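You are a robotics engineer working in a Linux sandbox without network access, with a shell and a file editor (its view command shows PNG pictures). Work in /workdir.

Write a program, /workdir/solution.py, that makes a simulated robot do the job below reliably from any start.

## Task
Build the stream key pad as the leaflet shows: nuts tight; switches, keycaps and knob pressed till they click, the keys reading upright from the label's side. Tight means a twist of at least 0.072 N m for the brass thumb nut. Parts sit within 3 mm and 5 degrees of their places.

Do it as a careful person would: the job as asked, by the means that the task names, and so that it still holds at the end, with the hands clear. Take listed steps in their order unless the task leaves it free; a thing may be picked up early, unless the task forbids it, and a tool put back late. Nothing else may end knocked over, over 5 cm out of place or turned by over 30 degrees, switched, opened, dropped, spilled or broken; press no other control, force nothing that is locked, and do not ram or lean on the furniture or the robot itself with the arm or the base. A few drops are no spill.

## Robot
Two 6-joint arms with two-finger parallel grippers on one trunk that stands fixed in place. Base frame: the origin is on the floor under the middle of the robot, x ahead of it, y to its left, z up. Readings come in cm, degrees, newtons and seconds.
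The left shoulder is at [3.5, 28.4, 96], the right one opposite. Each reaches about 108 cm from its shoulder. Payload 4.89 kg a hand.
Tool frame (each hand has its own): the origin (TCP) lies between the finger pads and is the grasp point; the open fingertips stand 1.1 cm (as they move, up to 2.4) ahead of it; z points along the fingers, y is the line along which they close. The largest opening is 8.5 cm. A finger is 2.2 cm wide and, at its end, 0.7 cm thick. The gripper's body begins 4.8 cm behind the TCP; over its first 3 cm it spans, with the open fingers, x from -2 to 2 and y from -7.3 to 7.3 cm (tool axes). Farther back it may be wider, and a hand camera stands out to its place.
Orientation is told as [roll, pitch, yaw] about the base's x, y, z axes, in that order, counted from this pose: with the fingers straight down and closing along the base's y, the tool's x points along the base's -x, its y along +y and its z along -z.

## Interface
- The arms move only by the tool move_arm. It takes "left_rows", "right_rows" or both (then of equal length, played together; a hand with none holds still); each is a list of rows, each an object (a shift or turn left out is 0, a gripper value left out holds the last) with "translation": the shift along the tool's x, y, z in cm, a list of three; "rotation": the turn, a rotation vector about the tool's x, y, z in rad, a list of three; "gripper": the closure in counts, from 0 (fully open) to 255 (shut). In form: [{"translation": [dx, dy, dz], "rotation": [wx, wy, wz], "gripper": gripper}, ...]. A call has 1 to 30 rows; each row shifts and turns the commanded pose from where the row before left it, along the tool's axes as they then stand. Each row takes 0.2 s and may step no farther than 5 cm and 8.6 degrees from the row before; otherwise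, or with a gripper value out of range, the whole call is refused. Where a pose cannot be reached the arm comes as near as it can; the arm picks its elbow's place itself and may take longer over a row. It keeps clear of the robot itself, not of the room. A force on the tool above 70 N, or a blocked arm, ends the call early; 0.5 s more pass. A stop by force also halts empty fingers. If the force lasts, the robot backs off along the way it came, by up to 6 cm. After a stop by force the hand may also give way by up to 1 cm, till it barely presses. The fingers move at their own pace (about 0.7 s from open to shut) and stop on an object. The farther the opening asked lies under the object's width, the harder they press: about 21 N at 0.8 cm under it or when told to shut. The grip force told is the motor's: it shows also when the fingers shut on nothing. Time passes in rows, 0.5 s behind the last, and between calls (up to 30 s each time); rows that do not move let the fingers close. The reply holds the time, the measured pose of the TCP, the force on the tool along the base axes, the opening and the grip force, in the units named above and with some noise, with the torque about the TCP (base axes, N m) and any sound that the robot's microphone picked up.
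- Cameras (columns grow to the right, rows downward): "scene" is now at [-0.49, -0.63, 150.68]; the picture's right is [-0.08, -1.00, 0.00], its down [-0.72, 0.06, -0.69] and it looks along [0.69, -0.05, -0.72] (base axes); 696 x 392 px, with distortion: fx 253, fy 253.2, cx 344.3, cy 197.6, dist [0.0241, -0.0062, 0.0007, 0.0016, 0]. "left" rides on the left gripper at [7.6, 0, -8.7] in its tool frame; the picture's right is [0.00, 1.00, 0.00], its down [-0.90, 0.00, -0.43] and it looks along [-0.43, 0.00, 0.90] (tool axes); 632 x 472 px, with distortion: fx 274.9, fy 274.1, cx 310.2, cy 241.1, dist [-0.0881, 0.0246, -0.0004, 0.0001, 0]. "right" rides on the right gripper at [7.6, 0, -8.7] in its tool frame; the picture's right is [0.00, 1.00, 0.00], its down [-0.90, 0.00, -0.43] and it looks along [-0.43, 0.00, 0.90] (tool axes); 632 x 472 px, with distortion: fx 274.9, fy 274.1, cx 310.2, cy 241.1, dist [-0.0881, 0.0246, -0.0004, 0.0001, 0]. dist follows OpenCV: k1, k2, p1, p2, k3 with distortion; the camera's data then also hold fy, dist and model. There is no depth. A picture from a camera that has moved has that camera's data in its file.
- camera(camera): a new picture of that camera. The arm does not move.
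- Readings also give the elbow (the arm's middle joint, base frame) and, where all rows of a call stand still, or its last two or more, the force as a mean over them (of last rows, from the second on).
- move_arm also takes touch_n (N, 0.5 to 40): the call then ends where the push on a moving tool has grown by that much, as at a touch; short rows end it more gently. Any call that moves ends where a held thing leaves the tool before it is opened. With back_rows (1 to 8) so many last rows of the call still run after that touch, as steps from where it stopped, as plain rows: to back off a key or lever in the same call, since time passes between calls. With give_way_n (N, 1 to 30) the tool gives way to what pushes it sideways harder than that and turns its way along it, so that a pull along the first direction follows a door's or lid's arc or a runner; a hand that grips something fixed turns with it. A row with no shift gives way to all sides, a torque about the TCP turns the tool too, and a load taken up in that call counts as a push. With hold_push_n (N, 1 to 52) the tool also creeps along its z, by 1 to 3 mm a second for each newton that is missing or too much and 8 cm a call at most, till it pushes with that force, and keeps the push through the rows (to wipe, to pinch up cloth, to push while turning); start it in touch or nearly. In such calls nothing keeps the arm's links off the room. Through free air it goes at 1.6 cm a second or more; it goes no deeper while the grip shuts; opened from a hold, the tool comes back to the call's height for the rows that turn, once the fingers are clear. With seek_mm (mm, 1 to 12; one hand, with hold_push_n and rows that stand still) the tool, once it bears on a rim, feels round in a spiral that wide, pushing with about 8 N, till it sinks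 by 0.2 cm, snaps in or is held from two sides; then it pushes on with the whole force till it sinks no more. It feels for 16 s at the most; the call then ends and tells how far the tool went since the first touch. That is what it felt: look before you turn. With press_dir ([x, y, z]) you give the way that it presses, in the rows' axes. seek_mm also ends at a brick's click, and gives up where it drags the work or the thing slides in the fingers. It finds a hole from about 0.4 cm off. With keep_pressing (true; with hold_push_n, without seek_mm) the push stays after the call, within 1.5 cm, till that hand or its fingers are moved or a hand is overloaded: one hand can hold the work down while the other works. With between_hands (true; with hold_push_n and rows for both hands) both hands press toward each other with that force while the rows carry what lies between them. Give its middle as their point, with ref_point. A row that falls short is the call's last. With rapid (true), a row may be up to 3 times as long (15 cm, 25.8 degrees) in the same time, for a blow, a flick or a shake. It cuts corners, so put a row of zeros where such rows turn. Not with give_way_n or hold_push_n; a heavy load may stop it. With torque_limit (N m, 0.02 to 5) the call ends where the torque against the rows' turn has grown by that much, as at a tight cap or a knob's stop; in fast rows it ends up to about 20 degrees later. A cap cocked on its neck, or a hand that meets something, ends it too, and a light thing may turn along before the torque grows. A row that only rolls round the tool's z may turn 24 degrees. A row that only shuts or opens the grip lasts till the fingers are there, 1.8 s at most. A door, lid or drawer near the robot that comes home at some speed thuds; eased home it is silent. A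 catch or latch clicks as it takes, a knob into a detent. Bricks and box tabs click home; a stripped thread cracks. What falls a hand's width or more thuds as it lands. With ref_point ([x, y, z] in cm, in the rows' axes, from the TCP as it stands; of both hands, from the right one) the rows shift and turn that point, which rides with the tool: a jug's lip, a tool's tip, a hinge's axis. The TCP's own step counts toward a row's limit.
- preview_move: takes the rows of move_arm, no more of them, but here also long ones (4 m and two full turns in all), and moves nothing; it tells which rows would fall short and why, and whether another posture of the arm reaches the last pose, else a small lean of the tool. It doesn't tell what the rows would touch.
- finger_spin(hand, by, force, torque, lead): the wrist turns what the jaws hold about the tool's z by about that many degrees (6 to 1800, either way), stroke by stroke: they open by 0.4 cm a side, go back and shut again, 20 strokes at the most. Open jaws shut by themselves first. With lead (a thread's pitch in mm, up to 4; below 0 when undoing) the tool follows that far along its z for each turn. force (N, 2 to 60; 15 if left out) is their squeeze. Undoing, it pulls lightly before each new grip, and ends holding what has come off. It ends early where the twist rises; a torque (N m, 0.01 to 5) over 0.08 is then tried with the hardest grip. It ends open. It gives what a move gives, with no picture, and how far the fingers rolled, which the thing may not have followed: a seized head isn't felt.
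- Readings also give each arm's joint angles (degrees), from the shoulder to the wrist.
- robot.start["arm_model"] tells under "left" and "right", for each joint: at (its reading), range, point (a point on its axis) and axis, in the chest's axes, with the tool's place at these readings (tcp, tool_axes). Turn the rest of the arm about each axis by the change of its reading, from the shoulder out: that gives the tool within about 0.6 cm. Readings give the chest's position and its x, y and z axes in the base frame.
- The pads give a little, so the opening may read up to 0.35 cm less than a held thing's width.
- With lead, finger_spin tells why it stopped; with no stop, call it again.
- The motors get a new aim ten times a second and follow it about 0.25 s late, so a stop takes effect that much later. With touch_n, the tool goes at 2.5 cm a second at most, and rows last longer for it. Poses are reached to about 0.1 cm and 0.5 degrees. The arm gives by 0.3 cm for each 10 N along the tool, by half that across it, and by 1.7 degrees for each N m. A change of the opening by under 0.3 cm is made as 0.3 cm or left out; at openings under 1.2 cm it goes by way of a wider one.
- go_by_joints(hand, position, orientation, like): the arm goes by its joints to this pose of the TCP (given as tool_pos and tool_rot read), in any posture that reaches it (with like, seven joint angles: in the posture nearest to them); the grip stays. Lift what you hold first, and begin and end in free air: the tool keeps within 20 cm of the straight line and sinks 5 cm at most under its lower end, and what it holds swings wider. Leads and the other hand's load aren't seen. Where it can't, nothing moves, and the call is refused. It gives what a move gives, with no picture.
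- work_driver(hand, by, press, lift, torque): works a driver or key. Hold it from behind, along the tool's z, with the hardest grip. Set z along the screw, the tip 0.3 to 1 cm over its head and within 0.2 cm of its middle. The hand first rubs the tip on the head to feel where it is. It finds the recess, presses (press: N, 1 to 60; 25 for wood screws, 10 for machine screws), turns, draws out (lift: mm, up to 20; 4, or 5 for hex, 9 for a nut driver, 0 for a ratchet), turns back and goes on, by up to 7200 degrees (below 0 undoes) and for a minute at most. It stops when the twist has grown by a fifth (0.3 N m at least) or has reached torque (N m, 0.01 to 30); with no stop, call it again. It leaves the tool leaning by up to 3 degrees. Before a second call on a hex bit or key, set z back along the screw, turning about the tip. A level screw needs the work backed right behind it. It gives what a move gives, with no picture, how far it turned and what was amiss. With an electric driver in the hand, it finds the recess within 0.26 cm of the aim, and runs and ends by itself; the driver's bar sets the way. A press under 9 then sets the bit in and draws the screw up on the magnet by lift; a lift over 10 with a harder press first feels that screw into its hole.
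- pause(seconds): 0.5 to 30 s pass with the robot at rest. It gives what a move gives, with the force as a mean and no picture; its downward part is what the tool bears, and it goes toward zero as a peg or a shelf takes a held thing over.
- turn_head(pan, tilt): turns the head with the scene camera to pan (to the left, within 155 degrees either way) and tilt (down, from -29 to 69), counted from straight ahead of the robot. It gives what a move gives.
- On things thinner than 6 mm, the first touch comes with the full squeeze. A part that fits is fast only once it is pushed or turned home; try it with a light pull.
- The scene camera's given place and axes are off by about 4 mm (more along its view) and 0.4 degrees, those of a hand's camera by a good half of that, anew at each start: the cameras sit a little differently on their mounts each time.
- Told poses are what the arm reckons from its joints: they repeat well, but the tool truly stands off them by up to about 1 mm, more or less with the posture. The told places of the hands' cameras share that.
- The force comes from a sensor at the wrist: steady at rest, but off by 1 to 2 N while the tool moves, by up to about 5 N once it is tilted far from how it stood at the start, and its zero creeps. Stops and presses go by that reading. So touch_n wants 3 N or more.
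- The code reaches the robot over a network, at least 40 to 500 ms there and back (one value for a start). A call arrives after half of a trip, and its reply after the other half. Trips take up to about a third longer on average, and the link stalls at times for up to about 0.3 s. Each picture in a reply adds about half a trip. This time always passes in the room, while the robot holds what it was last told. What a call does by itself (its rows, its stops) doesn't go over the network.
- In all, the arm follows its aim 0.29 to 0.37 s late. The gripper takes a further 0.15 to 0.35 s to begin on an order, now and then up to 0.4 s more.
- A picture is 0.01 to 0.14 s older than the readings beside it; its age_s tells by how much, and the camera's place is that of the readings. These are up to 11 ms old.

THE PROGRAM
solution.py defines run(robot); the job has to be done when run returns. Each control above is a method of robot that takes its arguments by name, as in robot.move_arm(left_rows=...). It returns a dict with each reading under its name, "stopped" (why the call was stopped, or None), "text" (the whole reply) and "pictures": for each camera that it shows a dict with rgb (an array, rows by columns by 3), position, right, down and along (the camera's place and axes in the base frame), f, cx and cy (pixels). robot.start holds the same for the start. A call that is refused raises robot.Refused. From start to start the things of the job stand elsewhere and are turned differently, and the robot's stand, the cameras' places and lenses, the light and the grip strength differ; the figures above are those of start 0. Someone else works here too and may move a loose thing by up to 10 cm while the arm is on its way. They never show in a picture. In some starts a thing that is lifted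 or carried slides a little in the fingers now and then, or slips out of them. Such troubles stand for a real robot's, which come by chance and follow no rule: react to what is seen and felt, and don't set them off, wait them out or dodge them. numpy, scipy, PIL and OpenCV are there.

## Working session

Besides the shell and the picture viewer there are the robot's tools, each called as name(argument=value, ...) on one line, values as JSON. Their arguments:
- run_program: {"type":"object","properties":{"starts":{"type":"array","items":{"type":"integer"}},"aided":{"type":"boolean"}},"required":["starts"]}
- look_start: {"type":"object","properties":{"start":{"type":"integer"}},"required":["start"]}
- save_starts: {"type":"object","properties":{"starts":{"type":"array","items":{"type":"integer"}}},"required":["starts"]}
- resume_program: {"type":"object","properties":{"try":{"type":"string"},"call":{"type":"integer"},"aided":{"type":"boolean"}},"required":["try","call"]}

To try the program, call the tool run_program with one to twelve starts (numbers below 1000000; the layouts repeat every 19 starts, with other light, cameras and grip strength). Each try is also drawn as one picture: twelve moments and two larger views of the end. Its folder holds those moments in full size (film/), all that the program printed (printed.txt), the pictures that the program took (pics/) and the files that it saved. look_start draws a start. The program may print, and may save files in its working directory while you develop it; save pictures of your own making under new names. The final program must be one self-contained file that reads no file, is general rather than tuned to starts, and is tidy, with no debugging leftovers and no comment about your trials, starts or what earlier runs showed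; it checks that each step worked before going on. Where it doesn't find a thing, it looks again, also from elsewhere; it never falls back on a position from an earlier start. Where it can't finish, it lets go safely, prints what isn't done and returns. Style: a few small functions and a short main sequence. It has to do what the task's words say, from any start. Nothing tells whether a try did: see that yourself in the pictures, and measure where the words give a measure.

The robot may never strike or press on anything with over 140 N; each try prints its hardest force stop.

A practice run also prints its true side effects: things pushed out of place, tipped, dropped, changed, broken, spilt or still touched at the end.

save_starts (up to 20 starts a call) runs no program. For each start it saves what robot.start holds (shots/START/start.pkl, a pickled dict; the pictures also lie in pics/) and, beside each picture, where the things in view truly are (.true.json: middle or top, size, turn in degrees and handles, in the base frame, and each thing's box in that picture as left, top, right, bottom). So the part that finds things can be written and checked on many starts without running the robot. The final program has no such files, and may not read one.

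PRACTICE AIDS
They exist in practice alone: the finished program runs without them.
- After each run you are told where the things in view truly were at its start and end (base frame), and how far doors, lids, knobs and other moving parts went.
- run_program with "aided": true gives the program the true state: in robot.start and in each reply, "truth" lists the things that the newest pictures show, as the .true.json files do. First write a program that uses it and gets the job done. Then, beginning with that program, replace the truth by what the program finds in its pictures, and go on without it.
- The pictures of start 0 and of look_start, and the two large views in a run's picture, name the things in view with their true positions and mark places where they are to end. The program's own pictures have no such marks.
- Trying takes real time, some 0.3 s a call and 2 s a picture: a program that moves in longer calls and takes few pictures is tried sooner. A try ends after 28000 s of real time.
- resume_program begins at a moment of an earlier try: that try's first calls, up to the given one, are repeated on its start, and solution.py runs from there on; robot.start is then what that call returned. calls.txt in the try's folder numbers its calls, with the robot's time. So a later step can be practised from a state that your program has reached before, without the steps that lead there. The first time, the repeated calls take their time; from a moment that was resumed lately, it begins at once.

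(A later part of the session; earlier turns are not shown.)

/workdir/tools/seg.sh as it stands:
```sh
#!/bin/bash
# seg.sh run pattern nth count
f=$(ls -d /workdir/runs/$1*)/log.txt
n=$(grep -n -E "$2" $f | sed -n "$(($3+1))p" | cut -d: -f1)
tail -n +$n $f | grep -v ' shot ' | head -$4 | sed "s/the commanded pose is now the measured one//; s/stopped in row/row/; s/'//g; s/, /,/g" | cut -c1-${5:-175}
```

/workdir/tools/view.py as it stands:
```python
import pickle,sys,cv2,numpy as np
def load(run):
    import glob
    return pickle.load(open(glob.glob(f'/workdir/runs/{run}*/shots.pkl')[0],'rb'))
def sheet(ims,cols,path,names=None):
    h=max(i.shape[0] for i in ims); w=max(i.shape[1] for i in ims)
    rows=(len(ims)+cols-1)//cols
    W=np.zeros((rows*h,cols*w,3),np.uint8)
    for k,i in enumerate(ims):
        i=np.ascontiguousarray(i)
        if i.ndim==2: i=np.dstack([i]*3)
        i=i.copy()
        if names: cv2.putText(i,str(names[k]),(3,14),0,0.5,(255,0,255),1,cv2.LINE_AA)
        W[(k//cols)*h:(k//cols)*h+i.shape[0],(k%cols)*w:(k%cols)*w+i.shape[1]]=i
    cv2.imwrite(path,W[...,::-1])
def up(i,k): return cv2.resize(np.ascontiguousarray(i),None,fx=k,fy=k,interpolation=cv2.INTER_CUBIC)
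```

run_program(starts=[83,85,88,90,92,93,94,79,82,84,87,89], aided=true)

```text
start 83: the program ran to its end; ended at 1255 s after 491 calls; force stops 0; side effects: none; picture: runs/014_start83/film.png
truly, at the start (base frame, cm): stream pad base middle [84.2, 6.4, 74.1], turned 19.0 degrees; pink foam sheet middle [84.5, 29.5, 73.7], turned -90.0 degrees; green circuit board middle [76.5, 29.5, 74.4], turned -90.0 degrees; silver switch plate middle [68.5, 29.5, 73.7], turned -90.0 degrees; brass thumb nut middle [92.8, 19.6, 72.6], turned 166.0 degrees; brass thumb nut middle [89.0, -9.0, 73.3], turned -56.0 degrees; red pad switch middle [75.1, -20.8, 73.5], turned -17.0 degrees; red pad keycap middle [66.9, -15.9, 73.2], turned -84.0 degrees; blue pad switch middle [63.4, 1.7, 73.5], turned 149.0 degrees; blue pad keycap middle [62.9, 20.5, 73.2], turned -2.0 degrees; yellow pad switch middle [67.4, 11.3, 73.5], turned 77.0 degrees; yellow pad keycap middle [60.4, 10.7, 73.2], turned -118.0 degrees; black volume knob middle [96.2, -18.0, 72.8], turned 139.0 degrees; key pad kit board middle [75.0, 9.0, 72.7], turned -90.0 degrees
truly, at the end (base frame, cm): stream pad base middle [73.3, -3.1, 74.2], turned 30.0 degrees; pink foam sheet middle [73.3, -3.1, 74.3], turned 30.0 degrees; green circuit board middle [73.2, -3.1, 75.4], turned 30.0 degrees; silver switch plate middle [73.2, -3.1, 74.9], turned 30.0 degrees; brass thumb nut middle [79.7, 0.6, 75.7], turned 113.0 degrees; brass thumb nut middle [66.9, -6.8, 75.7], turned -104.0 degrees; red pad switch middle [69.2, -5.4, 75.4], turned 32.0 degrees; red pad keycap middle [69.2, -5.4, 76.3], turned 29.0 degrees; blue pad switch middle [71.4, -4.2, 75.4], turned -149.0 degrees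; blue pad keycap middle [71.4, -4.2, 76.3], turned 31.0 degrees; yellow pad switch middle [73.5, -2.9, 75.4], turned 121.0 degrees; yellow pad keycap middle [73.5, -2.9, 76.3], turned 31.0 degrees; black volume knob middle [76.7, -1.0, 76.4], turned -149.0 degrees
done

start 85: the program ran to its end; ended at 1079 s after 441 calls; force stops 1, the hardest at 70 N; side effects: none; picture: runs/014_start85/film.png
truly, at the start (base frame, cm): stream pad base middle [75.4, -2.1, 74.2], turned 90.0 degrees; pink foam sheet middle [82.7, 20.9, 73.7], turned -89.0 degrees; green circuit board middle [74.7, 20.8, 74.4], turned -89.0 degrees; silver switch plate middle [66.7, 20.7, 73.7], turned -89.0 degrees; brass thumb nut middle [94.0, -17.9, 72.6], turned -34.0 degrees; brass thumb nut middle [90.8, -27.3, 72.6], turned -131.0 degrees; red pad switch middle [64.3, 5.9, 73.5], turned -100.0 degrees; red pad keycap middle [73.1, -20.0, 73.2], turned 176.0 degrees; blue pad switch middle [63.2, -7.6, 73.5], turned 27.0 degrees; blue pad keycap middle [59.3, -15.0, 73.2], turned -117.0 degrees; yellow pad switch middle [68.0, -23.1, 73.5], turned 54.0 degrees; yellow pad keycap middle [67.8, -5.1, 73.2], turned -3.0 degrees; black volume knob middle [87.6, -2.6, 73.5], turned 35.0 degrees; key pad kit board middle [73.5, 0.2, 72.7], turned -89.0 degrees; orange t-shirt middle [95.8, 46.8, 74.8], its own corners (two of the hem, then the upper outer ends) [[84.8, 51.5, 72.2], [96.2, 41.1, 72.1], [94.1, 43.0, 73.7], [92.0, 54.9, 72.1]], the middle of its top edge [102.6, 44.6, 72.6], 21% lying open
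truly, at the end (base frame, cm): stream pad base middle [75.4, -2.6, 74.2], turned 90.0 degrees; pink foam sheet middle [75.5, -2.7, 74.3], turned -90.0 degrees; green circuit board middle [75.5, -2.5, 75.4], turned 90.0 degrees; silver switch plate middle [75.5, -2.5, 74.9], turned 90.0 degrees; brass thumb nut middle [75.5, 4.8, 75.7], turned -32.0 degrees; brass thumb nut middle [75.4, -10.0, 75.7], turned -164.0 degrees; red pad switch middle [75.5, -7.1, 75.4], turned -180.0 degrees; red pad keycap middle [75.5, -7.1, 76.3], turned 90.0 degrees; blue pad switch middle [75.5, -4.6, 75.4], turned 90.0 degrees; blue pad keycap middle [75.5, -4.6, 76.3], turned 90.0 degrees; yellow pad switch middle [75.5, -2.1, 75.4], turned 180.0 degrees; yellow pad keycap middle [75.5, -2.1, 76.3], turned 90.0 degrees; black volume knob middle [75.5, 1.5, 76.4], turned 106.0 degrees
done

start 88: the program ran to its end; ended at 1258 s after 527 calls; force stops 0; side effects: none; picture: runs/014_start88/film.png
truly, at the start (base frame, cm): stream pad base middle [79.7, -5.6, 74.2], turned 71.0 degrees; pink foam sheet middle [88.4, 13.6, 73.7], turned -88.0 degrees; green circuit board middle [80.5, 13.3, 74.4], turned -88.0 degrees; silver switch plate middle [72.5, 13.0, 73.7], turned -88.0 degrees; brass thumb nut middle [100.2, -5.3, 72.6], turned 106.0 degrees; red pad switch middle [72.0, -18.7, 73.5], turned -23.0 degrees; red pad keycap middle [69.6, -13.2, 73.2], turned -73.0 degrees; blue pad switch middle [68.2, -24.4, 73.5], turned -78.0 degrees; blue pad keycap middle [69.0, -1.1, 73.2], turned 139.0 degrees; yellow pad switch middle [69.1, -34.4, 73.5], turned -106.0 degrees; yellow pad keycap middle [63.7, -6.4, 72.8], turned 164.0 degrees;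 black volume knob middle [95.3, -23.9, 73.5], turned -178.0 degrees; key pad kit board middle [79.7, -7.2, 72.7], turned -88.0 degrees
truly, at the end (base frame, cm): stream pad base middle [79.6, -5.7, 74.2], turned 71.0 degrees; pink foam sheet middle [79.7, -5.8, 74.3], turned -109.0 degrees; green circuit board middle [79.7, -5.8, 75.4], turned 71.0 degrees; silver switch plate middle [79.7, -5.8, 74.9], turned 71.0 degrees; brass thumb nut middle [82.1, 1.3, 75.7], turned 73.0 degrees; brass thumb nut middle [77.2, -12.7, 75.7], turned -62.0 degrees; red pad switch middle [78.2, -10.1, 75.4], turned 72.0 degrees; red pad keycap middle [78.2, -10.1, 76.3], turned 71.0 degrees; blue pad switch middle [79.0, -7.8, 75.4], turned -19.0 degrees; blue pad keycap middle [79.0, -7.8, 76.3], turned 72.0 degrees; yellow pad switch middle [79.8, -5.4, 75.4], turned -19.0 degrees; yellow pad keycap middle [79.8, -5.4, 76.3], turned 72.0 degrees; black volume knob middle [81.0, -1.9, 76.4], turned -95.0 degrees
the nut does not sit right
done

start 90: the program ran to its end; ended at 812 s after 449 calls; force stops 0; side effects: none; picture: runs/014_start90/film.png
truly, at the start (base frame, cm): stream pad base middle [71.4, 9.5, 74.2], turned 26.0 degrees; pink foam sheet middle [84.5, 29.5, 73.7], turned -90.0 degrees; green circuit board middle [76.5, 29.5, 74.4], turned -90.0 degrees; silver switch plate middle [68.5, 29.5, 73.7], turned -90.0 degrees; brass thumb nut middle [81.2, -22.5, 72.6], turned -51.0 degrees; brass thumb nut middle [97.5, 0.9, 72.6], turned -16.0 degrees; red pad switch middle [70.7, -16.6, 73.5], turned 50.0 degrees; red pad keycap middle [69.1, -3.4, 73.2], turned -156.0 degrees; blue pad switch middle [69.1, -12.6, 73.5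], turned -140.0 degrees; blue pad keycap middle [80.0, -2.2, 73.2], turned -40.0 degrees; yellow pad switch middle [75.9, -19.0, 73.5], turned 130.0 degrees; yellow pad keycap middle [69.7, -8.4, 73.2], turned -113.0 degrees; black volume knob middle [94.7, -5.6, 72.8], turned -96.0 degrees; key pad kit board middle [75.0, 9.0, 72.7], turned -90.0 degrees; orange t-shirt middle [95.8, 56.8, 74.8], its own corners (two of the hem, then the upper outer ends) [[84.8, 61.5, 72.2], [96.2, 51.1, 72.1], [94.1, 53.0, 73.7], [92.0, 64.9, 72.1]], the middle of its top edge [102.6, 54.6, 72.6], 21% lying open
truly, at the end (base frame, cm): stream pad base middle [71.5, 9.0, 74.2], turned -45.0 degrees; pink foam sheet middle [71.5, 9.1, 74.3], turned 135.0 degrees; green circuit board middle [71.5, 9.0, 75.4], turned -45.0 degrees; silver switch plate middle [71.6, 9.1, 74.9], turned -45.0 degrees; brass thumb nut middle [66.3, 14.3, 75.7], turned -148.0 degrees; brass thumb nut middle [97.5, 0.9, 72.6], turned -16.0 degrees; red pad switch middle [70.7, -16.6, 73.5], turned 50.0 degrees; red pad keycap middle [69.1, -3.4, 73.2], turned -156.0 degrees; blue pad switch middle [69.1, -12.6, 73.5], turned -140.0 degrees; blue pad keycap middle [80.0, -2.2, 73.2], turned -40.0 degrees; yellow pad keycap middle [69.7, -8.4, 73.2], turned -113.0 degrees; black volume knob middle [94.7, -5.6, 72.8], turned -96.0 degrees
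the nut is not where it was seen
the nut is not where it was seen
the nut is not where it was seen
the nut is not where it was seen
the nut is not where it was seen
the nut is not where it was seen
the nut is not where it was seen
the nut is not where it was seen
not done giving up on the nut

start 92: the program ran to its end; ended at 600 s after 381 calls; force stops 0; side effects: none; picture: runs/014_start92/film.png
truly, at the start (base frame, cm): stream pad base middle [77.1, 0.3, 74.2], turned 117.0 degrees; pink foam sheet middle [89.5, 19.5, 73.7], turned -90.0 degrees; green circuit board middle [83.3, 20.5, 74.4], turned 93.0 degrees; silver switch plate middle [73.5, 19.5, 73.7], turned -90.0 degrees; brass thumb nut middle [92.5, -23.4, 73.3], turned -153.0 degrees; brass thumb nut middle [93.4, -7.7, 73.3], turned -126.0 degrees; red pad switch middle [67.3, -6.4, 73.5], turned 14.0 degrees; red pad keycap middle [84.7, -21.3, 73.2], turned 178.0 degrees; blue pad switch middle [69.9, -32.5, 72.8], turned -102.0 degrees; blue pad keycap middle [65.6, -13.1, 73.2], turned -90.0 degrees; yellow pad switch middle [65.2, -23.6, 73.5], turned 170.0 degrees; yellow pad keycap middle [69.7, -23.4, 73.2], turned -77.0 degrees; black volume knob middle [93.0, -12.1, 73.5], turned 42.0 degrees; key pad kit board middle [80.0, -1.0, 72.7], turned -90.0 degrees
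truly, at the end (base frame, cm): stream pad base middle [77.1, 0.3, 74.2], turned 117.0 degrees; pink foam sheet middle [80.8, 2.5, 73.7], turned -63.0 degrees; green circuit board middle [83.3, 20.5, 74.4], turned 93.0 degrees; silver switch plate middle [73.5, 19.5, 73.7], turned -90.0 degrees; brass thumb nut middle [92.5, -23.4, 73.3], turned -153.0 degrees; brass thumb nut middle [93.4, -7.7, 73.3], turned -126.0 degrees; red pad switch middle [67.3, -6.4, 73.5], turned 14.0 degrees; red pad keycap middle [84.7, -21.3, 73.2], turned 178.0 degrees; blue pad switch middle [69.9, -32.5, 72.8], turned -102.0 degrees; blue pad keycap middle [65.6, -13.1, 73.2], turned -90.0 degrees; yellow pad switch middle [65.2, -23.6, 73.5], turned 170.0 degrees; yellow pad keycap middle [69.7, -23.4, 73.2], turned -77.0 degrees; black volume knob middle [93.0, -12.1, 73.5], turned 42.0 degrees
the foam has slipped out of the fingers
the foam is not where it was seen
the foam is not where it was seen
the foam is not where it was seen
the foam is not where it was seen
the foam is not where it was seen
the foam is not where it was seen
the foam is not where it was seen
not done giving up on the foam

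start 93: the program ran to its end; ended at 1309 s after 576 calls; force stops 0; side effects: none; picture: runs/014_start93/film.png
truly, at the start (base frame, cm): stream pad base middle [86.0, 9.4, 74.2], turned 96.0 degrees; pink foam sheet middle [89.2, 28.0, 73.7], turned -90.0 degrees; green circuit board middle [81.2, 28.0, 74.4], turned -90.0 degrees; silver switch plate middle [73.2, 28.0, 73.7], turned -90.0 degrees; brass thumb nut middle [96.3, 12.3, 72.6], turned -74.0 degrees; brass thumb nut middle [94.8, -23.3, 72.8], turned -108.0 degrees; red pad switch middle [66.5, -12.3, 73.5], turned 96.0 degrees; red pad keycap middle [84.4, -16.3, 73.2], turned 101.0 degrees; blue pad switch middle [78.5, -9.1, 73.5], turned 97.0 degrees; blue pad keycap middle [72.6, -2.0, 73.2], turned -52.0 degrees; yellow pad switch middle [69.9, -20.3, 73.5], turned -111.0 degrees; yellow pad keycap middle [72.4, 7.2, 73.2], turned 7.0 degrees; black volume knob middle [97.9, -10.0, 72.8], turned 164.0 degrees; key pad kit board middle [79.8, 7.5, 72.7], turned -90.0 degrees
truly, at the end (base frame, cm): stream pad base middle [79.7, 6.0, 74.2], turned 121.0 degrees; pink foam sheet middle [79.7, 5.9, 74.3], turned -59.0 degrees; green circuit board middle [79.8, 5.9, 75.4], turned 121.0 degrees; silver switch plate middle [79.8, 6.0, 74.9], turned 121.0 degrees; brass thumb nut middle [75.9, 12.3, 75.7], turned 52.0 degrees; brass thumb nut middle [83.6, -0.4, 75.7], turned 159.0 degrees; red pad switch middle [82.2, 2.0, 75.4], turned 31.0 degrees; red pad keycap middle [82.2, 2.0, 76.3], turned 121.0 degrees; blue pad switch middle [80.9, 4.2, 75.4], turned 31.0 degrees; blue pad keycap middle [80.9, 4.2, 76.3], turned 121.0 degrees; yellow pad switch middle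 [79.6, 6.3, 75.4], turned -149.0 degrees; yellow pad keycap middle [79.6, 6.3, 76.3], turned 121.0 degrees; black volume knob middle [77.7, 9.4, 76.4], turned 141.0 degrees
something is in the way of the nut
something is in the way of the nut
done

start 94: the program ran to its end; ended at 1350 s after 523 calls; force stops 0; side effects: none; picture: runs/014_start94/film.png
truly, at the start (base frame, cm): stream pad base middle [87.4, -0.5, 74.1], turned 141.0 degrees; pink foam sheet middle [85.0, 20.7, 73.7], turned -90.0 degrees; green circuit board middle [77.0, 20.8, 74.4], turned -90.0 degrees; silver switch plate middle [69.0, 20.8, 73.7], turned -90.0 degrees; brass thumb nut middle [91.5, 22.0, 72.6], turned 30.0 degrees; brass thumb nut middle [93.4, -11.5, 72.6], turned -132.0 degrees; red pad switch middle [70.2, -19.9, 73.5], turned -96.0 degrees; red pad keycap middle [61.1, -25.2, 73.2], turned -50.0 degrees; blue pad switch middle [76.6, -22.1, 73.5], turned -118.0 degrees; blue pad keycap middle [60.7, 10.1, 73.2], turned 77.0 degrees; yellow pad switch middle [71.6, -29.1, 73.5], turned 3.0 degrees; yellow pad keycap middle [67.8, 7.0, 73.2], turned 179.0 degrees; black volume knob middle [84.8, -32.5, 72.8], turned 124.0 degrees; key pad kit board middle [75.3, 0.3, 72.7], turned -90.0 degrees
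truly, at the end (base frame, cm): stream pad base middle [75.3, 0.5, 74.2], turned -91.0 degrees; pink foam sheet middle [75.4, 0.5, 74.3], turned -91.0 degrees; green circuit board middle [75.4, 0.5, 75.4], turned -91.0 degrees; silver switch plate middle [75.4, 0.5, 74.9], turned -91.0 degrees; brass thumb nut middle [75.4, 7.9, 75.7], turned -14.0 degrees; brass thumb nut middle [75.2, -6.9, 75.7], turned -164.0 degrees; red pad switch middle [75.5, 5.1, 75.4], turned -1.0 degrees; red pad keycap middle [75.5, 5.1, 76.3], turned -90.0 degrees; blue pad switch middle [75.5, 2.6, 75.4], turned -1.0 degrees; blue pad keycap middle [75.5, 2.6, 76.3], turned -90.0 degrees; yellow pad switch middle [75.4, 0.1, 75.4], turned 89.0 degrees; yellow pad keycap middle [75.4, 0.1, 76.3], turned -91.0 degrees; black volume knob middle [75.4, -3.6, 76.4], turned 143.0 degrees
done

start 79: the program ran to its end; ended at 1308 s after 585 calls; force stops 1, the hardest at 70 N; side effects: none; picture: runs/014_start79/film.png
truly, at the start (base frame, cm): stream pad base middle [81.7, -10.1, 74.2], turned 178.0 degrees; pink foam sheet middle [89.5, 14.5, 73.7], turned -90.0 degrees; green circuit board middle [81.5, 14.5, 74.4], turned -90.0 degrees; silver switch plate middle [73.5, 14.5, 73.7], turned -90.0 degrees; brass thumb nut middle [96.3, -36.0, 72.6], turned 162.0 degrees; brass thumb nut middle [102.1, -6.1, 72.6], turned 87.0 degrees; red pad switch middle [79.3, -17.0, 73.5], turned 146.0 degrees; red pad keycap middle [78.2, -28.2, 73.2], turned 100.0 degrees; blue pad switch middle [75.7, -37.5, 72.8], turned 128.0 degrees; blue pad keycap middle [66.6, 7.0, 73.2], turned 40.0 degrees; yellow pad switch middle [68.9, -4.8, 73.5], turned -49.0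 degrees; yellow pad keycap middle [73.8, -30.4, 73.2], turned 111.0 degrees; black volume knob middle [86.5, -31.1, 73.5], turned -109.0 degrees; key pad kit board middle [80.0, -6.0, 72.7], turned -90.0 degrees
truly, at the end (base frame, cm): stream pad base middle [75.5, -6.3, 74.2], turned -121.0 degrees; pink foam sheet middle [75.5, -6.3, 74.3], turned 58.0 degrees; green circuit board middle [75.6, -6.3, 75.4], turned -121.0 degrees; silver switch plate middle [75.6, -6.3, 74.9], turned -121.0 degrees; brass thumb nut middle [79.4, 0.0, 75.7], turned 141.0 degrees; brass thumb nut middle [71.6, -12.6, 75.7], turned 61.0 degrees; red pad switch middle [78.0, -2.4, 75.4], turned -121.0 degrees; red pad keycap middle [78.0, -2.4, 76.3], turned -121.0 degrees; blue pad switch middle [76.7, -4.5, 75.4], turned -121.0 degrees; blue pad keycap middle [76.7, -4.5, 76.3], turned -121.0 degrees; yellow pad switch middle [75.4, -6.7, 75.4], turned -31.0 degrees; yellow pad keycap middle [75.4, -6.7, 76.3], turned -121.0 degrees; black volume knob middle [73.5, -9.8, 76.4], turned -54.0 degrees
the circuit board has slipped out of the fingers
the blue keycap has slipped out of the fingers
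done

start 82: the program ran to its end; ended at 1058 s after 440 calls; force stops 0; side effects: none; picture: runs/014_start82/film.png
truly, at the start (base frame, cm): stream pad base middle [73.5, 1.9, 74.2], turned 33.0 degrees; pink foam sheet middle [83.6, 20.3, 73.7], turned -89.0 degrees; green circuit board middle [75.6, 20.2, 74.4], turned -89.0 degrees; silver switch plate middle [67.6, 20.1, 73.7], turned -89.0 degrees; brass thumb nut middle [86.8, -29.8, 73.3], turned 135.0 degrees; brass thumb nut middle [82.9, -12.5, 73.3], turned -80.0 degrees; red pad switch middle [66.1, -10.8, 73.5], turned -63.0 degrees; red pad keycap middle [61.0, -22.3, 73.2], turned -114.0 degrees; blue pad switch middle [75.3, -32.1, 72.8], turned -24.0 degrees; blue pad keycap middle [62.2, -18.2, 73.2], turned -16.0 degrees; yellow pad switch middle [65.7, -23.5, 73.5], turned 39.0 degrees; yellow pad keycap middle [60.1, 10.0, 73.2], turned 148.0 degrees; black volume knob middle [88.6, -11.9, 73.5], turned -74.0 degrees; key pad kit board middle [74.5, -0.3, 72.7], turned -89.0 degrees; folded purple t-shirt middle [97.0, -48.2, 75.1], turned -89.0 degrees; folded purple t-shirt middle [96.4, -47.6, 73.0], turned -91.0 degrees
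truly, at the end (base frame, cm): stream pad base middle [73.1, 1.9, 74.2], turned 35.0 degrees; pink foam sheet middle [73.2, 2.0, 74.3], turned 35.0 degrees; green circuit board middle [73.2, 1.8, 75.4], turned 35.0 degrees; silver switch plate middle [73.2, 1.8, 74.9], turned 35.0 degrees; brass thumb nut middle [67.1, -2.3, 75.7], turned 113.0 degrees; brass thumb nut middle [79.2, 6.1, 75.7], turned -71.0 degrees; red pad switch middle [69.4, -0.8, 75.4], turned -55.0 degrees; red pad keycap middle [69.4, -0.8, 76.3], turned 33.0 degrees; blue pad switch middle [71.5, 0.6, 75.4], turned 35.0 degrees; blue pad keycap middle [71.5, 0.6, 76.3], turned 35.0 degrees; yellow pad switch middle [73.6, 2.1, 75.4], turned 35.0 degrees; yellow pad keycap middle [73.6, 2.1, 76.3], turned 35.0 degrees; black volume knob middle [76.6, 4.2, 76.4], turned -54.0 degrees
done

start 84: the program ran to its end; ended at 1295 s after 568 calls; force stops 0; side effects: none; picture: runs/014_start84/film.png
truly, at the start (base frame, cm): stream pad base middle [72.4, 7.6, 74.2], turned -155.0 degrees; pink foam sheet middle [86.2, 23.4, 73.7], turned -91.0 degrees; green circuit board middle [78.2, 23.5, 74.4], turned -91.0 degrees; silver switch plate middle [70.2, 23.6, 73.7], turned -91.0 degrees; brass thumb nut middle [81.9, -23.5, 73.3], turned -178.0 degrees; brass thumb nut middle [86.3, -12.2, 73.3], turned 116.0 degrees; red pad switch middle [72.9, -17.3, 73.5], turned 112.0 degrees; red pad keycap middle [78.8, -11.6, 73.2], turned 57.0 degrees; blue pad switch middle [68.7, -31.2, 72.8], turned 65.0 degrees; blue pad keycap middle [76.7, -27.5, 72.9], turned 88.0 degrees; yellow pad switch middle [61.7, -7.2, 73.5], turned 59.0 degrees; yellow pad keycap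 middle [66.9, -7.1, 73.2], turned 141.0 degrees; black volume knob middle [91.0, -19.0, 73.5], turned 158.0 degrees; key pad kit board middle [76.4, 3.0, 72.7], turned -91.0 degrees
truly, at the end (base frame, cm): stream pad base middle [72.5, 7.6, 74.2], turned -154.0 degrees; pink foam sheet middle [72.5, 7.6, 74.3], turned 26.0 degrees; green circuit board middle [72.5, 7.6, 75.4], turned -154.0 degrees; silver switch plate middle [72.5, 7.6, 74.9], turned -154.0 degrees; brass thumb nut middle [65.8, 4.4, 75.7], turned -180.0 degrees; brass thumb nut middle [79.1, 10.9, 75.7], turned 117.0 degrees; red pad switch middle [76.7, 9.7, 75.4], turned 116.0 degrees; red pad keycap middle [76.7, 9.7, 76.3], turned -154.0 degrees; blue pad switch middle [74.4, 8.6, 75.4], turned 116.0 degrees; blue pad keycap middle [74.4, 8.6, 76.3], turned -154.0 degrees; yellow pad switch middle [72.2, 7.5, 75.4], turned 26.0 degrees; yellow pad keycap middle [72.2, 7.5, 76.3], turned -154.0 degrees; black volume knob middle [68.8, 5.9, 76.4], turned 174.0 degrees
the yellow switch has slipped out of the fingers
the blue keycap has shifted in the fingers
done

start 87: the program ran to its end; ended at 1409 s after 666 calls; force stops 0; side effects: none; picture: runs/014_start87/film.png
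truly, at the start (base frame, cm): stream pad base middle [88.2, -14.1, 74.2], turned 136.0 degrees; pink foam sheet middle [93.3, 10.9, 73.7], turned -91.0 degrees; green circuit board middle [87.5, 9.8, 74.4], turned 94.0 degrees; silver switch plate middle [77.3, 11.2, 73.7], turned -91.0 degrees; brass thumb nut middle [101.4, -9.7, 72.6], turned -112.0 degrees; brass thumb nut middle [94.0, -25.6, 73.3], turned 92.0 degrees; red pad switch middle [83.2, -40.8, 72.7], turned 85.0 degrees; red pad keycap middle [86.2, -27.9, 73.2], turned 16.0 degrees; blue pad switch middle [76.6, -23.8, 73.5], turned -10.0 degrees; blue pad keycap middle [74.1, -32.8, 73.2], turned 22.0 degrees; yellow pad switch middle [82.0, -27.1, 73.5], turned -19.0 degrees; yellow pad keycap middle [82.4, -31.0, 73.2], turned 19.0 degrees; black volume knob middle [95.6, -33.8, 73.5], turned -54.0 degrees
truly, at the end (base frame, cm): stream pad base middle [76.5, -9.9, 74.2], turned -120.0 degrees; pink foam sheet middle [76.6, -10.0, 74.3], turned -120.0 degrees; green circuit board middle [76.5, -10.0, 75.4], turned -120.0 degrees; silver switch plate middle [76.5, -10.0, 74.9], turned -120.0 degrees; brass thumb nut middle [72.8, -16.3, 75.7], turned -151.0 degrees; brass thumb nut middle [80.2, -3.5, 75.7], turned 87.0 degrees; red pad switch middle [78.8, -6.0, 75.4], turned 151.0 degrees; red pad keycap middle [78.8, -6.0, 76.3], turned -120.0 degrees; blue pad switch middle [77.6, -8.1, 75.4], turned 60.0 degrees; blue pad keycap middle [77.6, -8.1, 76.3], turned -120.0 degrees; yellow pad switch middle [76.3, -10.3, 75.4], turned 60.0 degrees; yellow pad keycap middle [76.3, -10.3, 76.3], turned -120.0 degrees; black volume knob middle [74.5, -13.5, 76.4], turned 2.0 degrees
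the fingers missed the nut
the blue keycap has slipped out of the fingers
the yellow keycap has shifted in the fingers
the yellow keycap has slipped out of the fingers
done

start 89: the program ran to its end; ended at 1222 s after 468 calls; force stops 1, the hardest at 70 N; side effects: none; picture: runs/014_start89/film.png
truly, at the start (base frame, cm): stream pad base middle [85.4, -7.5, 74.2], turned 43.0 degrees; pink foam sheet middle [84.1, 15.3, 73.7], turned -88.0 degrees; green circuit board middle [76.1, 15.1, 74.4], turned -88.0 degrees; silver switch plate middle [68.1, 14.9, 73.7], turned -88.0 degrees; brass thumb nut middle [81.9, -37.2, 72.6], turned 171.0 degrees; brass thumb nut middle [91.7, -33.0, 72.9], turned 33.0 degrees; red pad switch middle [69.2, -35.4, 73.5], turned 125.0 degrees; red pad keycap middle [69.1, -7.4, 73.2], turned -165.0 degrees; blue pad switch middle [74.8, -29.5, 73.5], turned -78.0 degrees; blue pad keycap middle [65.6, -10.9, 73.2], turned -23.0 degrees; yellow pad switch middle [66.5, -18.7, 73.5], turned -130.0 degrees; yellow pad keycap middle [69.1, -23.2, 73.2], turned -106.0 degrees; black volume knob middle [82.0, -23.4, 73.5], turned 59.0 degrees; key pad kit board middle [75.2, -5.4, 72.7], turned -88.0 degrees
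truly, at the end (base frame, cm): stream pad base middle [76.8, -5.1, 74.2], turned 61.0 degrees; pink foam sheet middle [76.7, -5.1, 74.3], turned 61.0 degrees; green circuit board middle [76.8, -5.1, 75.4], turned 61.0 degrees; silver switch plate middle [76.9, -5.2, 74.9], turned 61.0 degrees; brass thumb nut middle [80.4, 1.4, 75.7], turned -142.0 degrees; brass thumb nut middle [73.2, -11.6, 75.7], turned 2.0 degrees; red pad switch middle [74.6, -9.2, 75.4], turned 151.0 degrees; red pad keycap middle [74.6, -9.2, 76.3], turned 61.0 degrees; blue pad keycap middle [75.9, -7.0, 76.3], turned 61.0 degrees; yellow pad keycap middle [77.1, -4.8, 76.3], turned 60.0 degrees; black volume knob middle [78.8, -1.5, 76.4], turned 126.0 degrees
done
```

```bash
cd /workdir; grep -n -i 'force on the tool\|above 70\|70 N' runs/014_start{85,79,89}/log.txt | cut -c1-420; echo; grep -v '^  #' runs/014_start90/log.txt | cut -c1-140 | sed -n '20,75p'
```

```text
runs/014_start85/log.txt:586:  #432 1063.8 r {'hold_push_n': 24} [75.53,1.61,77.55] [0.0,-0.1,90.2] F[-1.0,-0.2,3.8] Tz0.02 w2.11 26.1 heard: snap / stops so far: 1,the hardest at 70 N / stopped in row 5 (right hand): the force on the tool passed its limit at 70 N (the readings are from after the stop); the commanded pose is now the measured one
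runs/014_start85/log.txt:588:  #433 1064.7 r  [75.53,1.61,77.55] [0.0,-0.1,90.2] F[-0.4,-0.6,3.4] Tz-0.01 w2.11 25.4 stops so far: 1,the hardest at 70 N
runs/014_start85/log.txt:589:  #434 1066.5 r  [75.51,1.61,77.45] [0.0,0.0,90.2] F[0.1,-0.1,0.3] Tz0.01 w3.39 0.0 stops so far: 1,the hardest at 70 N
runs/014_start85/log.txt:590:  #435 1067.8 r  [75.61,1.61,79.88] [0.0,-0.1,90.1] F[-0.2,0.1,-0.3] Tz0.0 w3.39 0.0 stops so far: 1,the hardest at 70 N
runs/014_start85/log.txt:591:  #436 1069.2 r  [70.52,1.58,80.24] [0.0,-0.1,90.1] F[0.3,0.8,0.4] Tz0.01 w3.01 0.0 stops so far: 1,the hardest at 70 N
runs/014_start85/log.txt:593:  #438 1070.9 r  [80.44,1.5,80.22] [0.0,0.0,90.2] F[0.1,-0.1,0.2] Tz0.0 w3.01 0.1 stops so far: 1,the hardest at 70 N
runs/014_start85/log.txt:597:  #440 1075.1 r  [80.47,1.5,85.96] [0.0,0.0,90.1] F[0.6,0.5,-0.4] Tz-0.02 w3.01 0.0 stops so far: 1,the hardest at 70 N
runs/014_start85/log.txt:598:  #441 1078.5 r  [47.78,-41.81,95.94] [0.1,-0.2,-0.1] F[0.6,0.3,0.1] Tz-0.01 w3.01 0.0 stops so far: 1,the hardest at 70 N
runs/014_start79/log.txt:761:  #577 1295.0 r  [73.49,-9.78,77.55] [0.0,0.0,57.5] F[-5.0,-1.9,5.6] Tz-0.01 w2.16 21.3 stops so far: 1,the hardest at 70 N / stopped in row 1 (right hand): the force on the tool passed its limit at 70 N (the readings are from after the stop); the commanded pose is now the measured one
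runs/014_start79/log.txt:762:  #578 1296.7 r  [73.48,-9.78,77.56] [0.0,0.0,57.5] F[-0.2,-1.2,0.3] Tz0.0 w3.52 0.0 stops so far: 1,the hardest at 70 N
runs/014_start79/log.txt:763:  #579 1298.0 r  [73.53,-9.76,79.88] [0.0,0.0,57.5] F[-0.5,-0.7,-0.1] Tz-0.01 w3.52 0.0 stops so far: 1,the hardest at 70 N
runs/014_start79/log.txt:764:  #580 1300.0 r  [77.69,-12.45,80.12] [0.0,0.0,57.5] F[-0.1,-0.8,0.1] Tz0.0 w2.99 0.1 stops so far: 1,the hardest at 70 N
runs/014_start79/log.txt:766:  #582 1301.8 r  [69.22,-7.13,80.19] [-0.1,0.0,58.0] F[-0.4,-0.6,0.2] Tz0.0 w2.99 0.0 stops so far: 1,the hardest at 70 N
runs/014_start79/log.txt:770:  #584 1305.7 r  [69.21,-7.14,85.9] [0.0,0.0,58.0] F[-1.2,-0.9,-0.2] Tz0.0 w2.99 0.0 stops so far: 1,the hardest at 70 N
runs/014_start79/log.txt:771:  #585 1308.4 r  [48.05,-42.09,95.91] [-0.2,-0.2,0.0] F[-0.6,-1.2,0.3] Tz0.0 w2.99 0.0 stops so far: 1,the hardest at 70 N
runs/014_start89/log.txt:599:  #460 1206.1 r  [78.8,-1.48,77.54] [0.0,0.1,60.9] F[-5.2,-1.4,6.4] Tz-0.02 w2.16 17.6 stops so far: 1,the hardest at 70 N / stopped in row 1 (right hand): the force on the tool passed its limit at 70 N (the readings are from after the stop); the commanded pose is now the measured one
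runs/014_start89/log.txt:600:  #461 1207.9 r  [78.8,-1.48,77.53] [0.0,0.0,60.9] F[-0.2,-0.3,0.3] Tz0.01 w3.43 0.0 stops so far: 1,the hardest at 70 N
runs/014_start89/log.txt:601:  #462 1209.5 r  [78.82,-1.46,79.9] [0.0,0.0,60.9] F[0.3,-0.4,-0.3] Tz0.0 w3.43 0.0 stops so far: 1,the hardest at 70 N
runs/014_start89/log.txt:602:  #463 1211.1 r  [74.52,1.02,80.21] [0.0,0.0,60.9] F[-1.1,-0.2,-0.7] Tz0.01 w3.05 0.1 stops so far: 1,the hardest at 70 N
runs/014_start89/log.txt:604:  #465 1213.5 r  [83.18,-4.0,80.2] [0.0,0.0,60.9] F[-0.6,0.6,-0.2] Tz0.0 w3.05 0.0 stops so far: 1,the hardest at 70 N
runs/014_start89/log.txt:608:  #467 1218.4 r  [83.21,-3.99,85.95] [0.0,0.0,60.9] F[-0.3,0.0,-0.6] Tz-0.01 w3.05 0.0 stops so far: 1,the hardest at 70 N
runs/014_start89/log.txt:609:  #468 1221.8 r  [47.95,-41.86,95.93] [0.2,-0.1,-0.2] F[0.1,-0.1,0.0] Tz0.0 w3.05 0.0 stops so far: 1,the hardest at 70 N

held [0.06, -0.01, 0.01, 0.21, -0.03, -0.03] 0.90 4.81
down [-0.01, -0.02, -0.3, -0.31, 0.07, -0.11]
colour 0.91
track [0.0, -0.01, 0.04, 0.0, -0.0, 0.21] 0.70 z 72.74
sits circuit board [-0.12, -0.02, 0.07, 1.28, -0.18, -0.1] 0.80
STEP 2 plate call 139 clock 206.50
  long plate [68.58, 29.46, 73.61] y-89.9 t0.0 0.87
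grasp plate left [68.58, 29.46, 73.61] y-89.9 t0.0 cost 0.63 open 6.20 turn 0 [-0.0, 0.0, 2.1, 0.0, -0.0, 0.0]
track [-0.03, 0.04, -0.0, 0.0, -0.0, -0.07] 0.78 z 72.70
held [0.02, -0.0, -0.08, 0.22, -0.05, -0.17] 0.97 4.81
down [-0.03, 0.07, -0.07, -0.02, -0.15, 0.07]
colour 0.88
track [0.01, 0.09, 0.04, 0.0, -0.0, 0.06] 0.88 z 72.74
sits plate [0.0, -0.0, 0.01, 0.25, -0.11, -0.04] 0.85
STEP 3 nut call 166 clock 243.20
  small nut [81.01, -22.46, 71.95] y0.4 t0.0 0.84
grasp nut right [81.01, -22.46, 71.95] y0.4 t0.0 cost 1.30 open 2.65 turn 0 [-0.0, 0.0, 2.65, 0.0, -0.0, 80.01]
track [-0.26, -0.11, -0.01, 0.0, 0.0, -0.18] 0.87 z 72.69
held [0.1, 0.0, 0.0, -0.0, -0.87, 0.0] 0.90 1.79
down [-0.01, -0.0, -0.44, 0.2, -0.1, 0.34]
track [-0.21, -0.02, 0.01, -0.0, 0.0, 0.39] 0.84 z 72.71
sits nut [0.04, -0.07, -0.07, -0.0, -0.0, -0.0] 0.92 0.87 1
STEP 4 nut call 197 clock 452.70
  small nut [75.45, -19.23, 72.58] y-138.5 t90.4 0.40
  small nut [68.97, -7.98, 72.35] y-47.4 t66.3 0.62
  small knob [69.83, -8.6, 73.1] y0.0 t0.0 0.00
  small red switch [69.83, -8.6, 73.1] y0.0 t0.0 0.00
  small blue switch [69.83, -8.6, 73.1] y0.0 t0.0 0.00
  small yellow switch [69.89, -8.28, 73.01] y-106.7 t29.4 0.62
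TROUBLE the nut is not where it was seen
  small nut [75.43, -18.49, 72.94] y143.3 t102.4 0.49
  small nut [68.97, -7.99, 72.36] y-39.2 t66.4 0.61
  small knob [69.82, -8.55, 73.1] y0.0 t0.0 0.00
  small red switch [69.82, -8.55, 73.1] y0.0 t0.0 0.00
  small blue switch [69.82, -8.55, 73.1] y0.0 t0.0 0.00
  small yellow switch [69.53, -8.38, 72.78] y156.6 t0.0 0.64
TROUBLE the nut is not where it was seen
  small nut [75.29, -19.28, 72.91] y16.2 t84.0 0.40
  small nut [68.78, -8.05, 72.72] y-25.9 t66.9 0.60
  small knob [69.79, -8.6, 73.1] y0.0 t0.0 0.00
  small red switch [69.79, -8.6, 73.1] y0.0 t0.0 0.00
  small blue switch [69.79, -8.6, 73.1] y0.0 t0.0 0.00
  small yellow switch [69.54, -8.38, 72.75] y67.1 t0.0 0.64
TROUBLE the nut is not where it was seen
  small nut [75.46, -19.25, 72.66] y40.7 t79.5 0.40
  small nut [68.76, -8.06, 72.73] y-17.4 t67.0 0.62
  small knob [69.73, -8.62, 73.1] y0.0 t0.0 0.00
  small red switch [69.73, -8.62, 73.1] y0.0 t0.0 0.00
  small blue switch [69.73, -8.62, 73.1] y0.0 t0.0 0.00
  small yellow switch [69.84, -8.41, 73.0] y-111.1 t24.6 0.61
  small red keycap [69.73, -8.62, 73.1] y0.0 t0.0 0.00
  small blue keycap [69.73, -8.62, 73.1] y0.0 t0.0 0.00
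  small yellow keycap [69.54, -8.37, 72.67] y-112.8 t0.0 1.02
TROUBLE the nut is not where it was seen
  small nut [75.28, -19.39, 73.08] y43.4 t82.7 0.49
  small nut [68.78, -8.06, 72.7] y-39.5 t66.7 0.59
```

```bash
cd /workdir && grep -v '^  #' runs/014_start92/log.txt | cut -c1-140 | head -40; cat tools/dev.py
```

```text
STEP 0 foam call 2 clock 0
pad [77.14, 0.28, 72.58] y118.3 t0.0 0.87
  long foam [89.53, 19.47, 73.51] y-89.3 t0.0 0.85
grasp foam left [89.53, 19.47, 73.51] y-89.3 t0.0 cost 0.59 open 6.16 turn 180 [0.0, -0.0, 2.11, -0.0, -0.0, 0.0]
TROUBLE the foam has slipped out of the fingers
colour 0.03
  long foam [80.56, 2.39, 73.61] y-61.7 t22.4 0.94
slide foam [80.56, 2.39, 73.61] y-61.7 t22.4 [8.69, 2.33, 0.0]
  long foam [89.22, 4.95, 72.69] y-58.8 t0.0 0.05
TROUBLE the foam is not where it was seen
colour 0.03
  long foam [80.58, 2.41, 73.59] y-61.7 t22.1 0.94
slide foam [80.58, 2.41, 73.59] y-61.7 t22.1 [8.69, 2.33, 0.0]
  long foam [89.38, 4.93, 72.94] y-59.5 t0.0 0.05
TROUBLE the foam is not where it was seen
colour 0.03
  long foam [80.62, 2.46, 73.56] y-61.7 t21.8 0.96
slide foam [80.62, 2.46, 73.56] y-61.7 t21.8 [5.2, 3.0, 0.0]
  long foam [84.98, 4.98, 73.08] y-63.2 t0.0 0.21
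TROUBLE the foam is not where it was seen
colour 0.03
  long foam [80.63, 2.46, 73.56] y118.3 t21.6 0.95
slide foam [80.63, 2.46, 73.56] y118.3 t21.6 [5.2, 3.0, 0.0]
  long foam [84.9, 4.99, 72.91] y116.7 t0.0 0.25
TROUBLE the foam is not where it was seen
colour 0.03
  long foam [80.65, 2.46, 73.59] y118.3 t21.8 0.94
slide foam [80.65, 2.46, 73.59] y118.3 t21.8 [5.8, 1.55, 0.0]
  long foam [85.42, 3.68, 72.74] y-61.7 t0.0 0.34
TROUBLE the foam is not where it was seen
colour 0.03
  long foam [80.66, 2.49, 73.56] y-61.8 t21.5 0.95
slide foam [80.66, 2.49, 73.56] y-61.8 t21.5 [5.8, 1.55, 0.0]
  long foam [85.48, 3.7, 72.81] y118.3 t0.0 0.33
TROUBLE the foam is not where it was seen
colour 0.00
  long foam [80.69, 2.51, 73.53] y118.3 t21.3 0.93
slide foam [80.69, 2.51, 73.53] y118.3 t21.3 [5.8, 1.55, 0.0]
  long foam [85.46, 3.81, 72.7] y-61.7 t0.0 0.34
TROUBLE the foam is not where it was seen
import sys,glob,json,time; sys.path.insert(0,'/workdir/tools')
from view import *
for _f in sorted(glob.glob('/workdir/src/*.py')): exec(compile(open(_f).read(),_f,'exec'))
np.set_printoptions(precision=3,suppress=True,linewidth=170)
def draw(view, items, k=5, h=None, mask=False):
    uv=np.concatenate([view.project(apply(T,outline(s,T,view)[0])) for s,T in items])
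    ok=view.shows(uv); H,W=view.rgb.shape[:2]
    if h=='all': lo=np.array([0,0]); hi=np.array([W,H])
    elif h: c=uv.mean(0).astype(int); lo=np.clip(c-h,0,[W-10,H-10]); hi=np.maximum(c+h,lo+10)
    else: lo=np.clip(uv.min(0).astype(int)-10,0,[W-10,H-10]); hi=np.maximum(uv.max(0).astype(int)+10,lo+10)
    rgb=view.rgb.clip(0,255).astype(np.uint8).copy()
    if mask: rgb[(view.hidden-cv2.erode(view.hidden,np.ones((3,3))))>0]=(255,0,255)
    im=up(rgb[lo[1]:hi[1],lo[0]:hi[0]],k)
    for u in (uv[ok]-lo+0.5)*k-0.5: cv2.circle(im,tuple(np.round(u).astype(int)),1 if k>2 else 0,(0,255,255),-1)
    return im[::-1,::-1]
def show(T): return f'{T[:3,3]} yaw {yaw_of(T):.2f} tilt {tilt_of(T):.2f}'
def views(run):
    out=[]
    for s in load(run):
        p=dict(s['pic']); p['rgb']=cv2.imdecode(np.frombuffer(s['png'],np.uint8),1)
        v=View(p,s['opening'],s['err'],s.get('gain',1)); v.info=s; v.pic=p
        v.fits=[(SHAPES[n] if isinstance(n,str) else Shape(*n),T,q) for n,T,q in s['fits']]; out.append(v)
    return out
def shot(v,k=1,box=None,fits=True,last=None):
    rgb=v.rgb.clip(0,255).astype(np.uint8); x0,y0,x1,y1=box or (0,0,632,472); im=up(rgb[y0:y1,x0:x1],k) if k!=1 else rgb[y0:y1,x0:x1].copy()
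    for s,T,q in (v.fits[-last:] if last else v.fits) if fits else []:
        uv=v.project(apply(T,outline(s,T,v)[0])); uv=uv[v.shows(uv)]
        for u in (uv-[x0,y0]+0.5)*k-0.5: cv2.circle(im,tuple(np.round(u).astype(int)),1 if k>2 else 0,(0,255,255),-1)
    return im[::-1,::-1]
import pickle,os
GAIN=pickle.load(open('/workdir/scratch/gain.pkl','rb')) if os.path.exists('/workdir/scratch/gain.pkl') else {}
def tagged(run, want=None):
    out={}
    for s in load(run):
        if 'tag' not in s or (want and not want(s['tag'])): continue
        p=dict(s['pic']); p['rgb']=cv2.imdecode(np.frombuffer(s['png'],np.uint8),1)
        v=View(p,s['opening'],s['err'],GAIN.get((run,s['side']),1)); v.info=s; v.pic=p; v.fits=[]; out.setdefault(s['tag'],[]).append(v)
    return {k:(v if k in('cal','over') else v[-3:]) for k,v in out.items()}
RUNS=[d.split('/')[-1] for d in sorted(glob.glob('/workdir/runs/010_*'))]
def things(vs):
    out={}
    for v in vs:
        for t in v.pic['truth'] or []:
            if 'size' in t: out[(t['name'],tuple(t['centre']))]=t
    return list(out.values())

KIND={'nut':'nut','knob':'knob','keycap':'keycap','pad switch':'switch','foam':'foam','circuit':'circuit board','switch plate':'plate','base':'base'}
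def kind(n): return [v for k,v in KIND.items() if k in n][0] if any(k in n for k in KIND) else None
def truth_for(tag,vs):
    name=tag if 'nut' not in tag else 'brass thumb nut'
    aim=np.mean([v.tool[:3,3]+v.tool[:3,2]*(73.3-v.tool[2,3])/v.tool[2,2] for v in vs],0)
    return min([t for t in things(vs) if t['name']==name],key=lambda t:norm(np.array(t['centre'])-aim)),aim
def tpose(t): return pose((*t['centre'][:2],t['foot_top_z'][0]),t['yaw'])
```

```bash
cd /workdir && grep -n -A12 '^slide' runs/014_start92/log.txt | cut -c1-260 | head -32; tools/seg.sh 014_start79 'STEP 12' 0 40 | tail -22 | cut -c1-260; python3 tools/at.py 1.5 100,60,532,472 3 '014_start92:^slide:0:2' '014_start92:^slide:0:1' '014_start92:^slide:0:0'
```

```text
118:slide foam [80.56, 2.39, 73.61] y-61.7 t22.4 [8.69, 2.33, 0.0]
119-  #111 170.6 l  [80.65,2.47,80.31] [0.0,-0.1,28.6] F[-0.5,0.1,-0.2] Tz0.02 w3.51 0.0 
120-  #112 172.0 l  [80.69,2.43,78.26] [0.2,0.3,28.1] F[-0.1,-0.9,0.0] Tz0.02 w3.51 0.1 
121-  #113 174.2 l {'touch_n': 3} [80.71,2.44,76.72] [0.2,0.3,28.1] F[-1.1,-0.4,0.6] Tz0.02 w3.51 0.0 stopped in row 8 (left hand): touch
122-  #114 179.8 l {'hold_push_n': 4} [89.28,4.79,75.01] [0.0,0.0,28.1] F[-3.0,-1.2,4.8] Tz-0.03 w3.51 0.5 
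123-  #115 181.4 l  [89.35,4.77,80.18] [0.0,-0.1,28.1] F[-0.2,-0.4,-0.4] Tz0.01 w3.51 0.0 
124-  #116 183.1 l  [89.35,4.65,81.8] [-0.1,-0.1,54.8] F[0.0,0.3,-0.4] Tz-0.01 w6.51 0.0 
125-  #117 shot 49
126-  #118 186.4 l  [89.33,4.7,81.79] [-0.1,0.2,-15.6] F[-0.2,-0.3,-0.8] Tz-0.01 w6.51 0.1 
127-  #119 shot 50
128-  #120 189.6 l  [89.25,4.65,81.77] [-0.2,0.0,-85.9] F[-0.2,0.0,-0.3] Tz-0.01 w6.51 0.0 
129-  #121 shot 51
130-  long foam [89.22, 4.95, 72.69] y-58.8 t0.0 0.05
--
166:slide foam [80.58, 2.41, 73.59] y-61.7 t22.1 [8.69, 2.33, 0.0]
167-  #154 238.2 l  [80.72,2.48,80.25] [0.1,-0.1,28.3] F[0.0,-0.4,0.2] Tz-0.01 w3.56 0.1 
168-  #155 239.6 l  [80.74,2.48,78.28] [0.1,-0.1,28.4] F[0.2,0.2,-0.4] Tz0.02 w3.56 0.0 
169-  #156 241.8 l {'touch_n': 3} [80.66,2.49,76.73] [0.2,-0.1,28.4] F[0.3,-0.4,0.4] Tz0.01 w3.56 0.1 stopped in row 8 (left hand): touch
170-  #157 247.3 l {'hold_push_n': 4} [89.29,4.77,75.02] [0.0,0.1,28.2] F[-5.6,-1.3,4.9] Tz-0.01 w3.56 0.2 
171-  #158 248.9 l  [89.41,4.76,80.12] [0.0,0.0,28.2] F[0.2,0.0,-0.9] Tz0.01 w3.56 0.0 
172-  #159 250.7 l  [89.28,4.68,81.78] [0.0,0.0,54.2] F[0.3,0.2,-1.2] Tz0.0 w6.56 0.0 
173-  #160 shot 67
174-  #161 253.9 l  [89.29,4.68,81.79] [-0.1,-0.1,-15.6] F[-0.6,-0.1,-0.4] Tz-0.02 w6.56 0.0 
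175-  #162 shot 68
176-  #163 257.1 l  [89.3,4.69,81.78] [-0.2,-0.1,-85.7] F[-0.2,0.2,-0.7] Tz0.0 w6.56 0.1 
177-  #164 shot 69
178-  long foam [89.38, 4.93, 72.94] y-59.5 t0.0 0.05
--
214:slide foam [80.62, 2.46, 73.56] y-61.7 t21.8 [5.2, 3.0, 0.0]
215-  #197 308.3 l  [80.74,2.59,80.34] [0.0,0.2,28.3] F[-0.2,0.4,-0.2] Tz0.0 w3.48 0.1 
216-  #198 309.7 l  [80.73,2.48,78.29] [0.0,0.1,28.3] F[-0.1,-0.4,-0.6] Tz0.03 w3.48 0.1 
217-  #199 311.9 l {'touch_n': 3} [80.73,2.49,76.72] [0.0,0.2,28.3] F[0.1,0.5,0.5] Tz0.03 w3.48 0.1 stopped in row 8 (left hand): touch
track [0.01,0.03,0.03,0.0,0.0,-0.54] 0.61 z 72.73
track [0.02,0.03,0.03,0.0,0.0,-0.52] 0.61 z 72.73
  #570 1284.5 r  [73.42,-9.78,80.18] [-0.1,-0.3,58.0] F[-1.0,-0.5,0.0] Tz0.01 w2.16 22.0 
held [0.05,-0.0,-0.0,0.0,-0.14,-0.0] 0.88 2.16
  #572 1286.0 r  [73.42,-9.77,80.18] [-0.1,-0.3,58.0] F[-0.9,-1.1,0.1] Tz0.01 w2.16 22.3 
  #573 1288.4 r {touch_n: 3} [73.42,-9.75,78.72] [-0.2,0.1,57.5] F[-0.4,0.7,-0.8] Tz0.01 w2.16 22.4 row 9 (right hand): touch
down [-0.04,0.04,-0.59,0.2,0.1,0.32]
  #574 1290.1 r {hold_push_n: 6} [73.46,-9.74,78.18] [-0.3,0.1,57.5] F[-1.3,-1.8,6.0] Tz0.02 w2.16 21.8 
pushed 0.05
  #575 1291.8 r {hold_push_n: 15} [73.54,-9.74,78.03] [0.0,-0.1,57.5] F[-3.7,0.0,13.5] Tz0.01 w2.16 22.5 
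  #576 1293.6 r {hold_push_n: 24} [73.52,-9.75,77.44] [0.0,0.0,57.4] F[-5.6,-1.0,21.0] Tz0.01 w2.16 21.1 heard: snap
clicked True -0.69
  #577 1295.0 r  [73.49,-9.78,77.55] [0.0,0.0,57.5] F[-5.0,-1.9,5.6] Tz-0.01 w2.16 21.3 stops so far: 1,the hardest at 70 N / row 1 (right hand): the force on the tool passed 
  #578 1296.7 r  [73.48,-9.78,77.56] [0.0,0.0,57.5] F[-0.2,-1.2,0.3] Tz0.0 w3.52 0.0 stops so far: 1,the hardest at 70 N
  #579 1298.0 r  [73.53,-9.76,79.88] [0.0,0.0,57.5] F[-0.5,-0.7,-0.1] Tz-0.01 w3.52 0.0 stops so far: 1,the hardest at 70 N
  #580 1300.0 r  [77.69,-12.45,80.12] [0.0,0.0,57.5] F[-0.1,-0.8,0.1] Tz0.0 w2.99 0.1 stops so far: 1,the hardest at 70 N
  #582 1301.8 r  [69.22,-7.13,80.19] [-0.1,0.0,58.0] F[-0.4,-0.6,0.2] Tz0.0 w2.99 0.0 stops so far: 1,the hardest at 70 N
track [0.08,-0.08,0.05,0.0,0.0,1.06] 0.68 z 72.75
sits knob [-0.06,0.02,-0.07,-0.0,0.0,-0.0] 0.76 0.93 1
  #584 1305.7 r  [69.21,-7.14,85.9] [0.0,0.0,58.0] F[-1.2,-0.9,-0.2] Tz0.0 w2.99 0.0 stops so far: 1,the hardest at 70 N
  #585 1308.4 r  [48.05,-42.09,95.91] [-0.2,-0.2,0.0] F[-0.6,-1.2,0.3] Tz0.0 w2.99 0.0 stops so far: 1,the hardest at 70 N
real 2846
```

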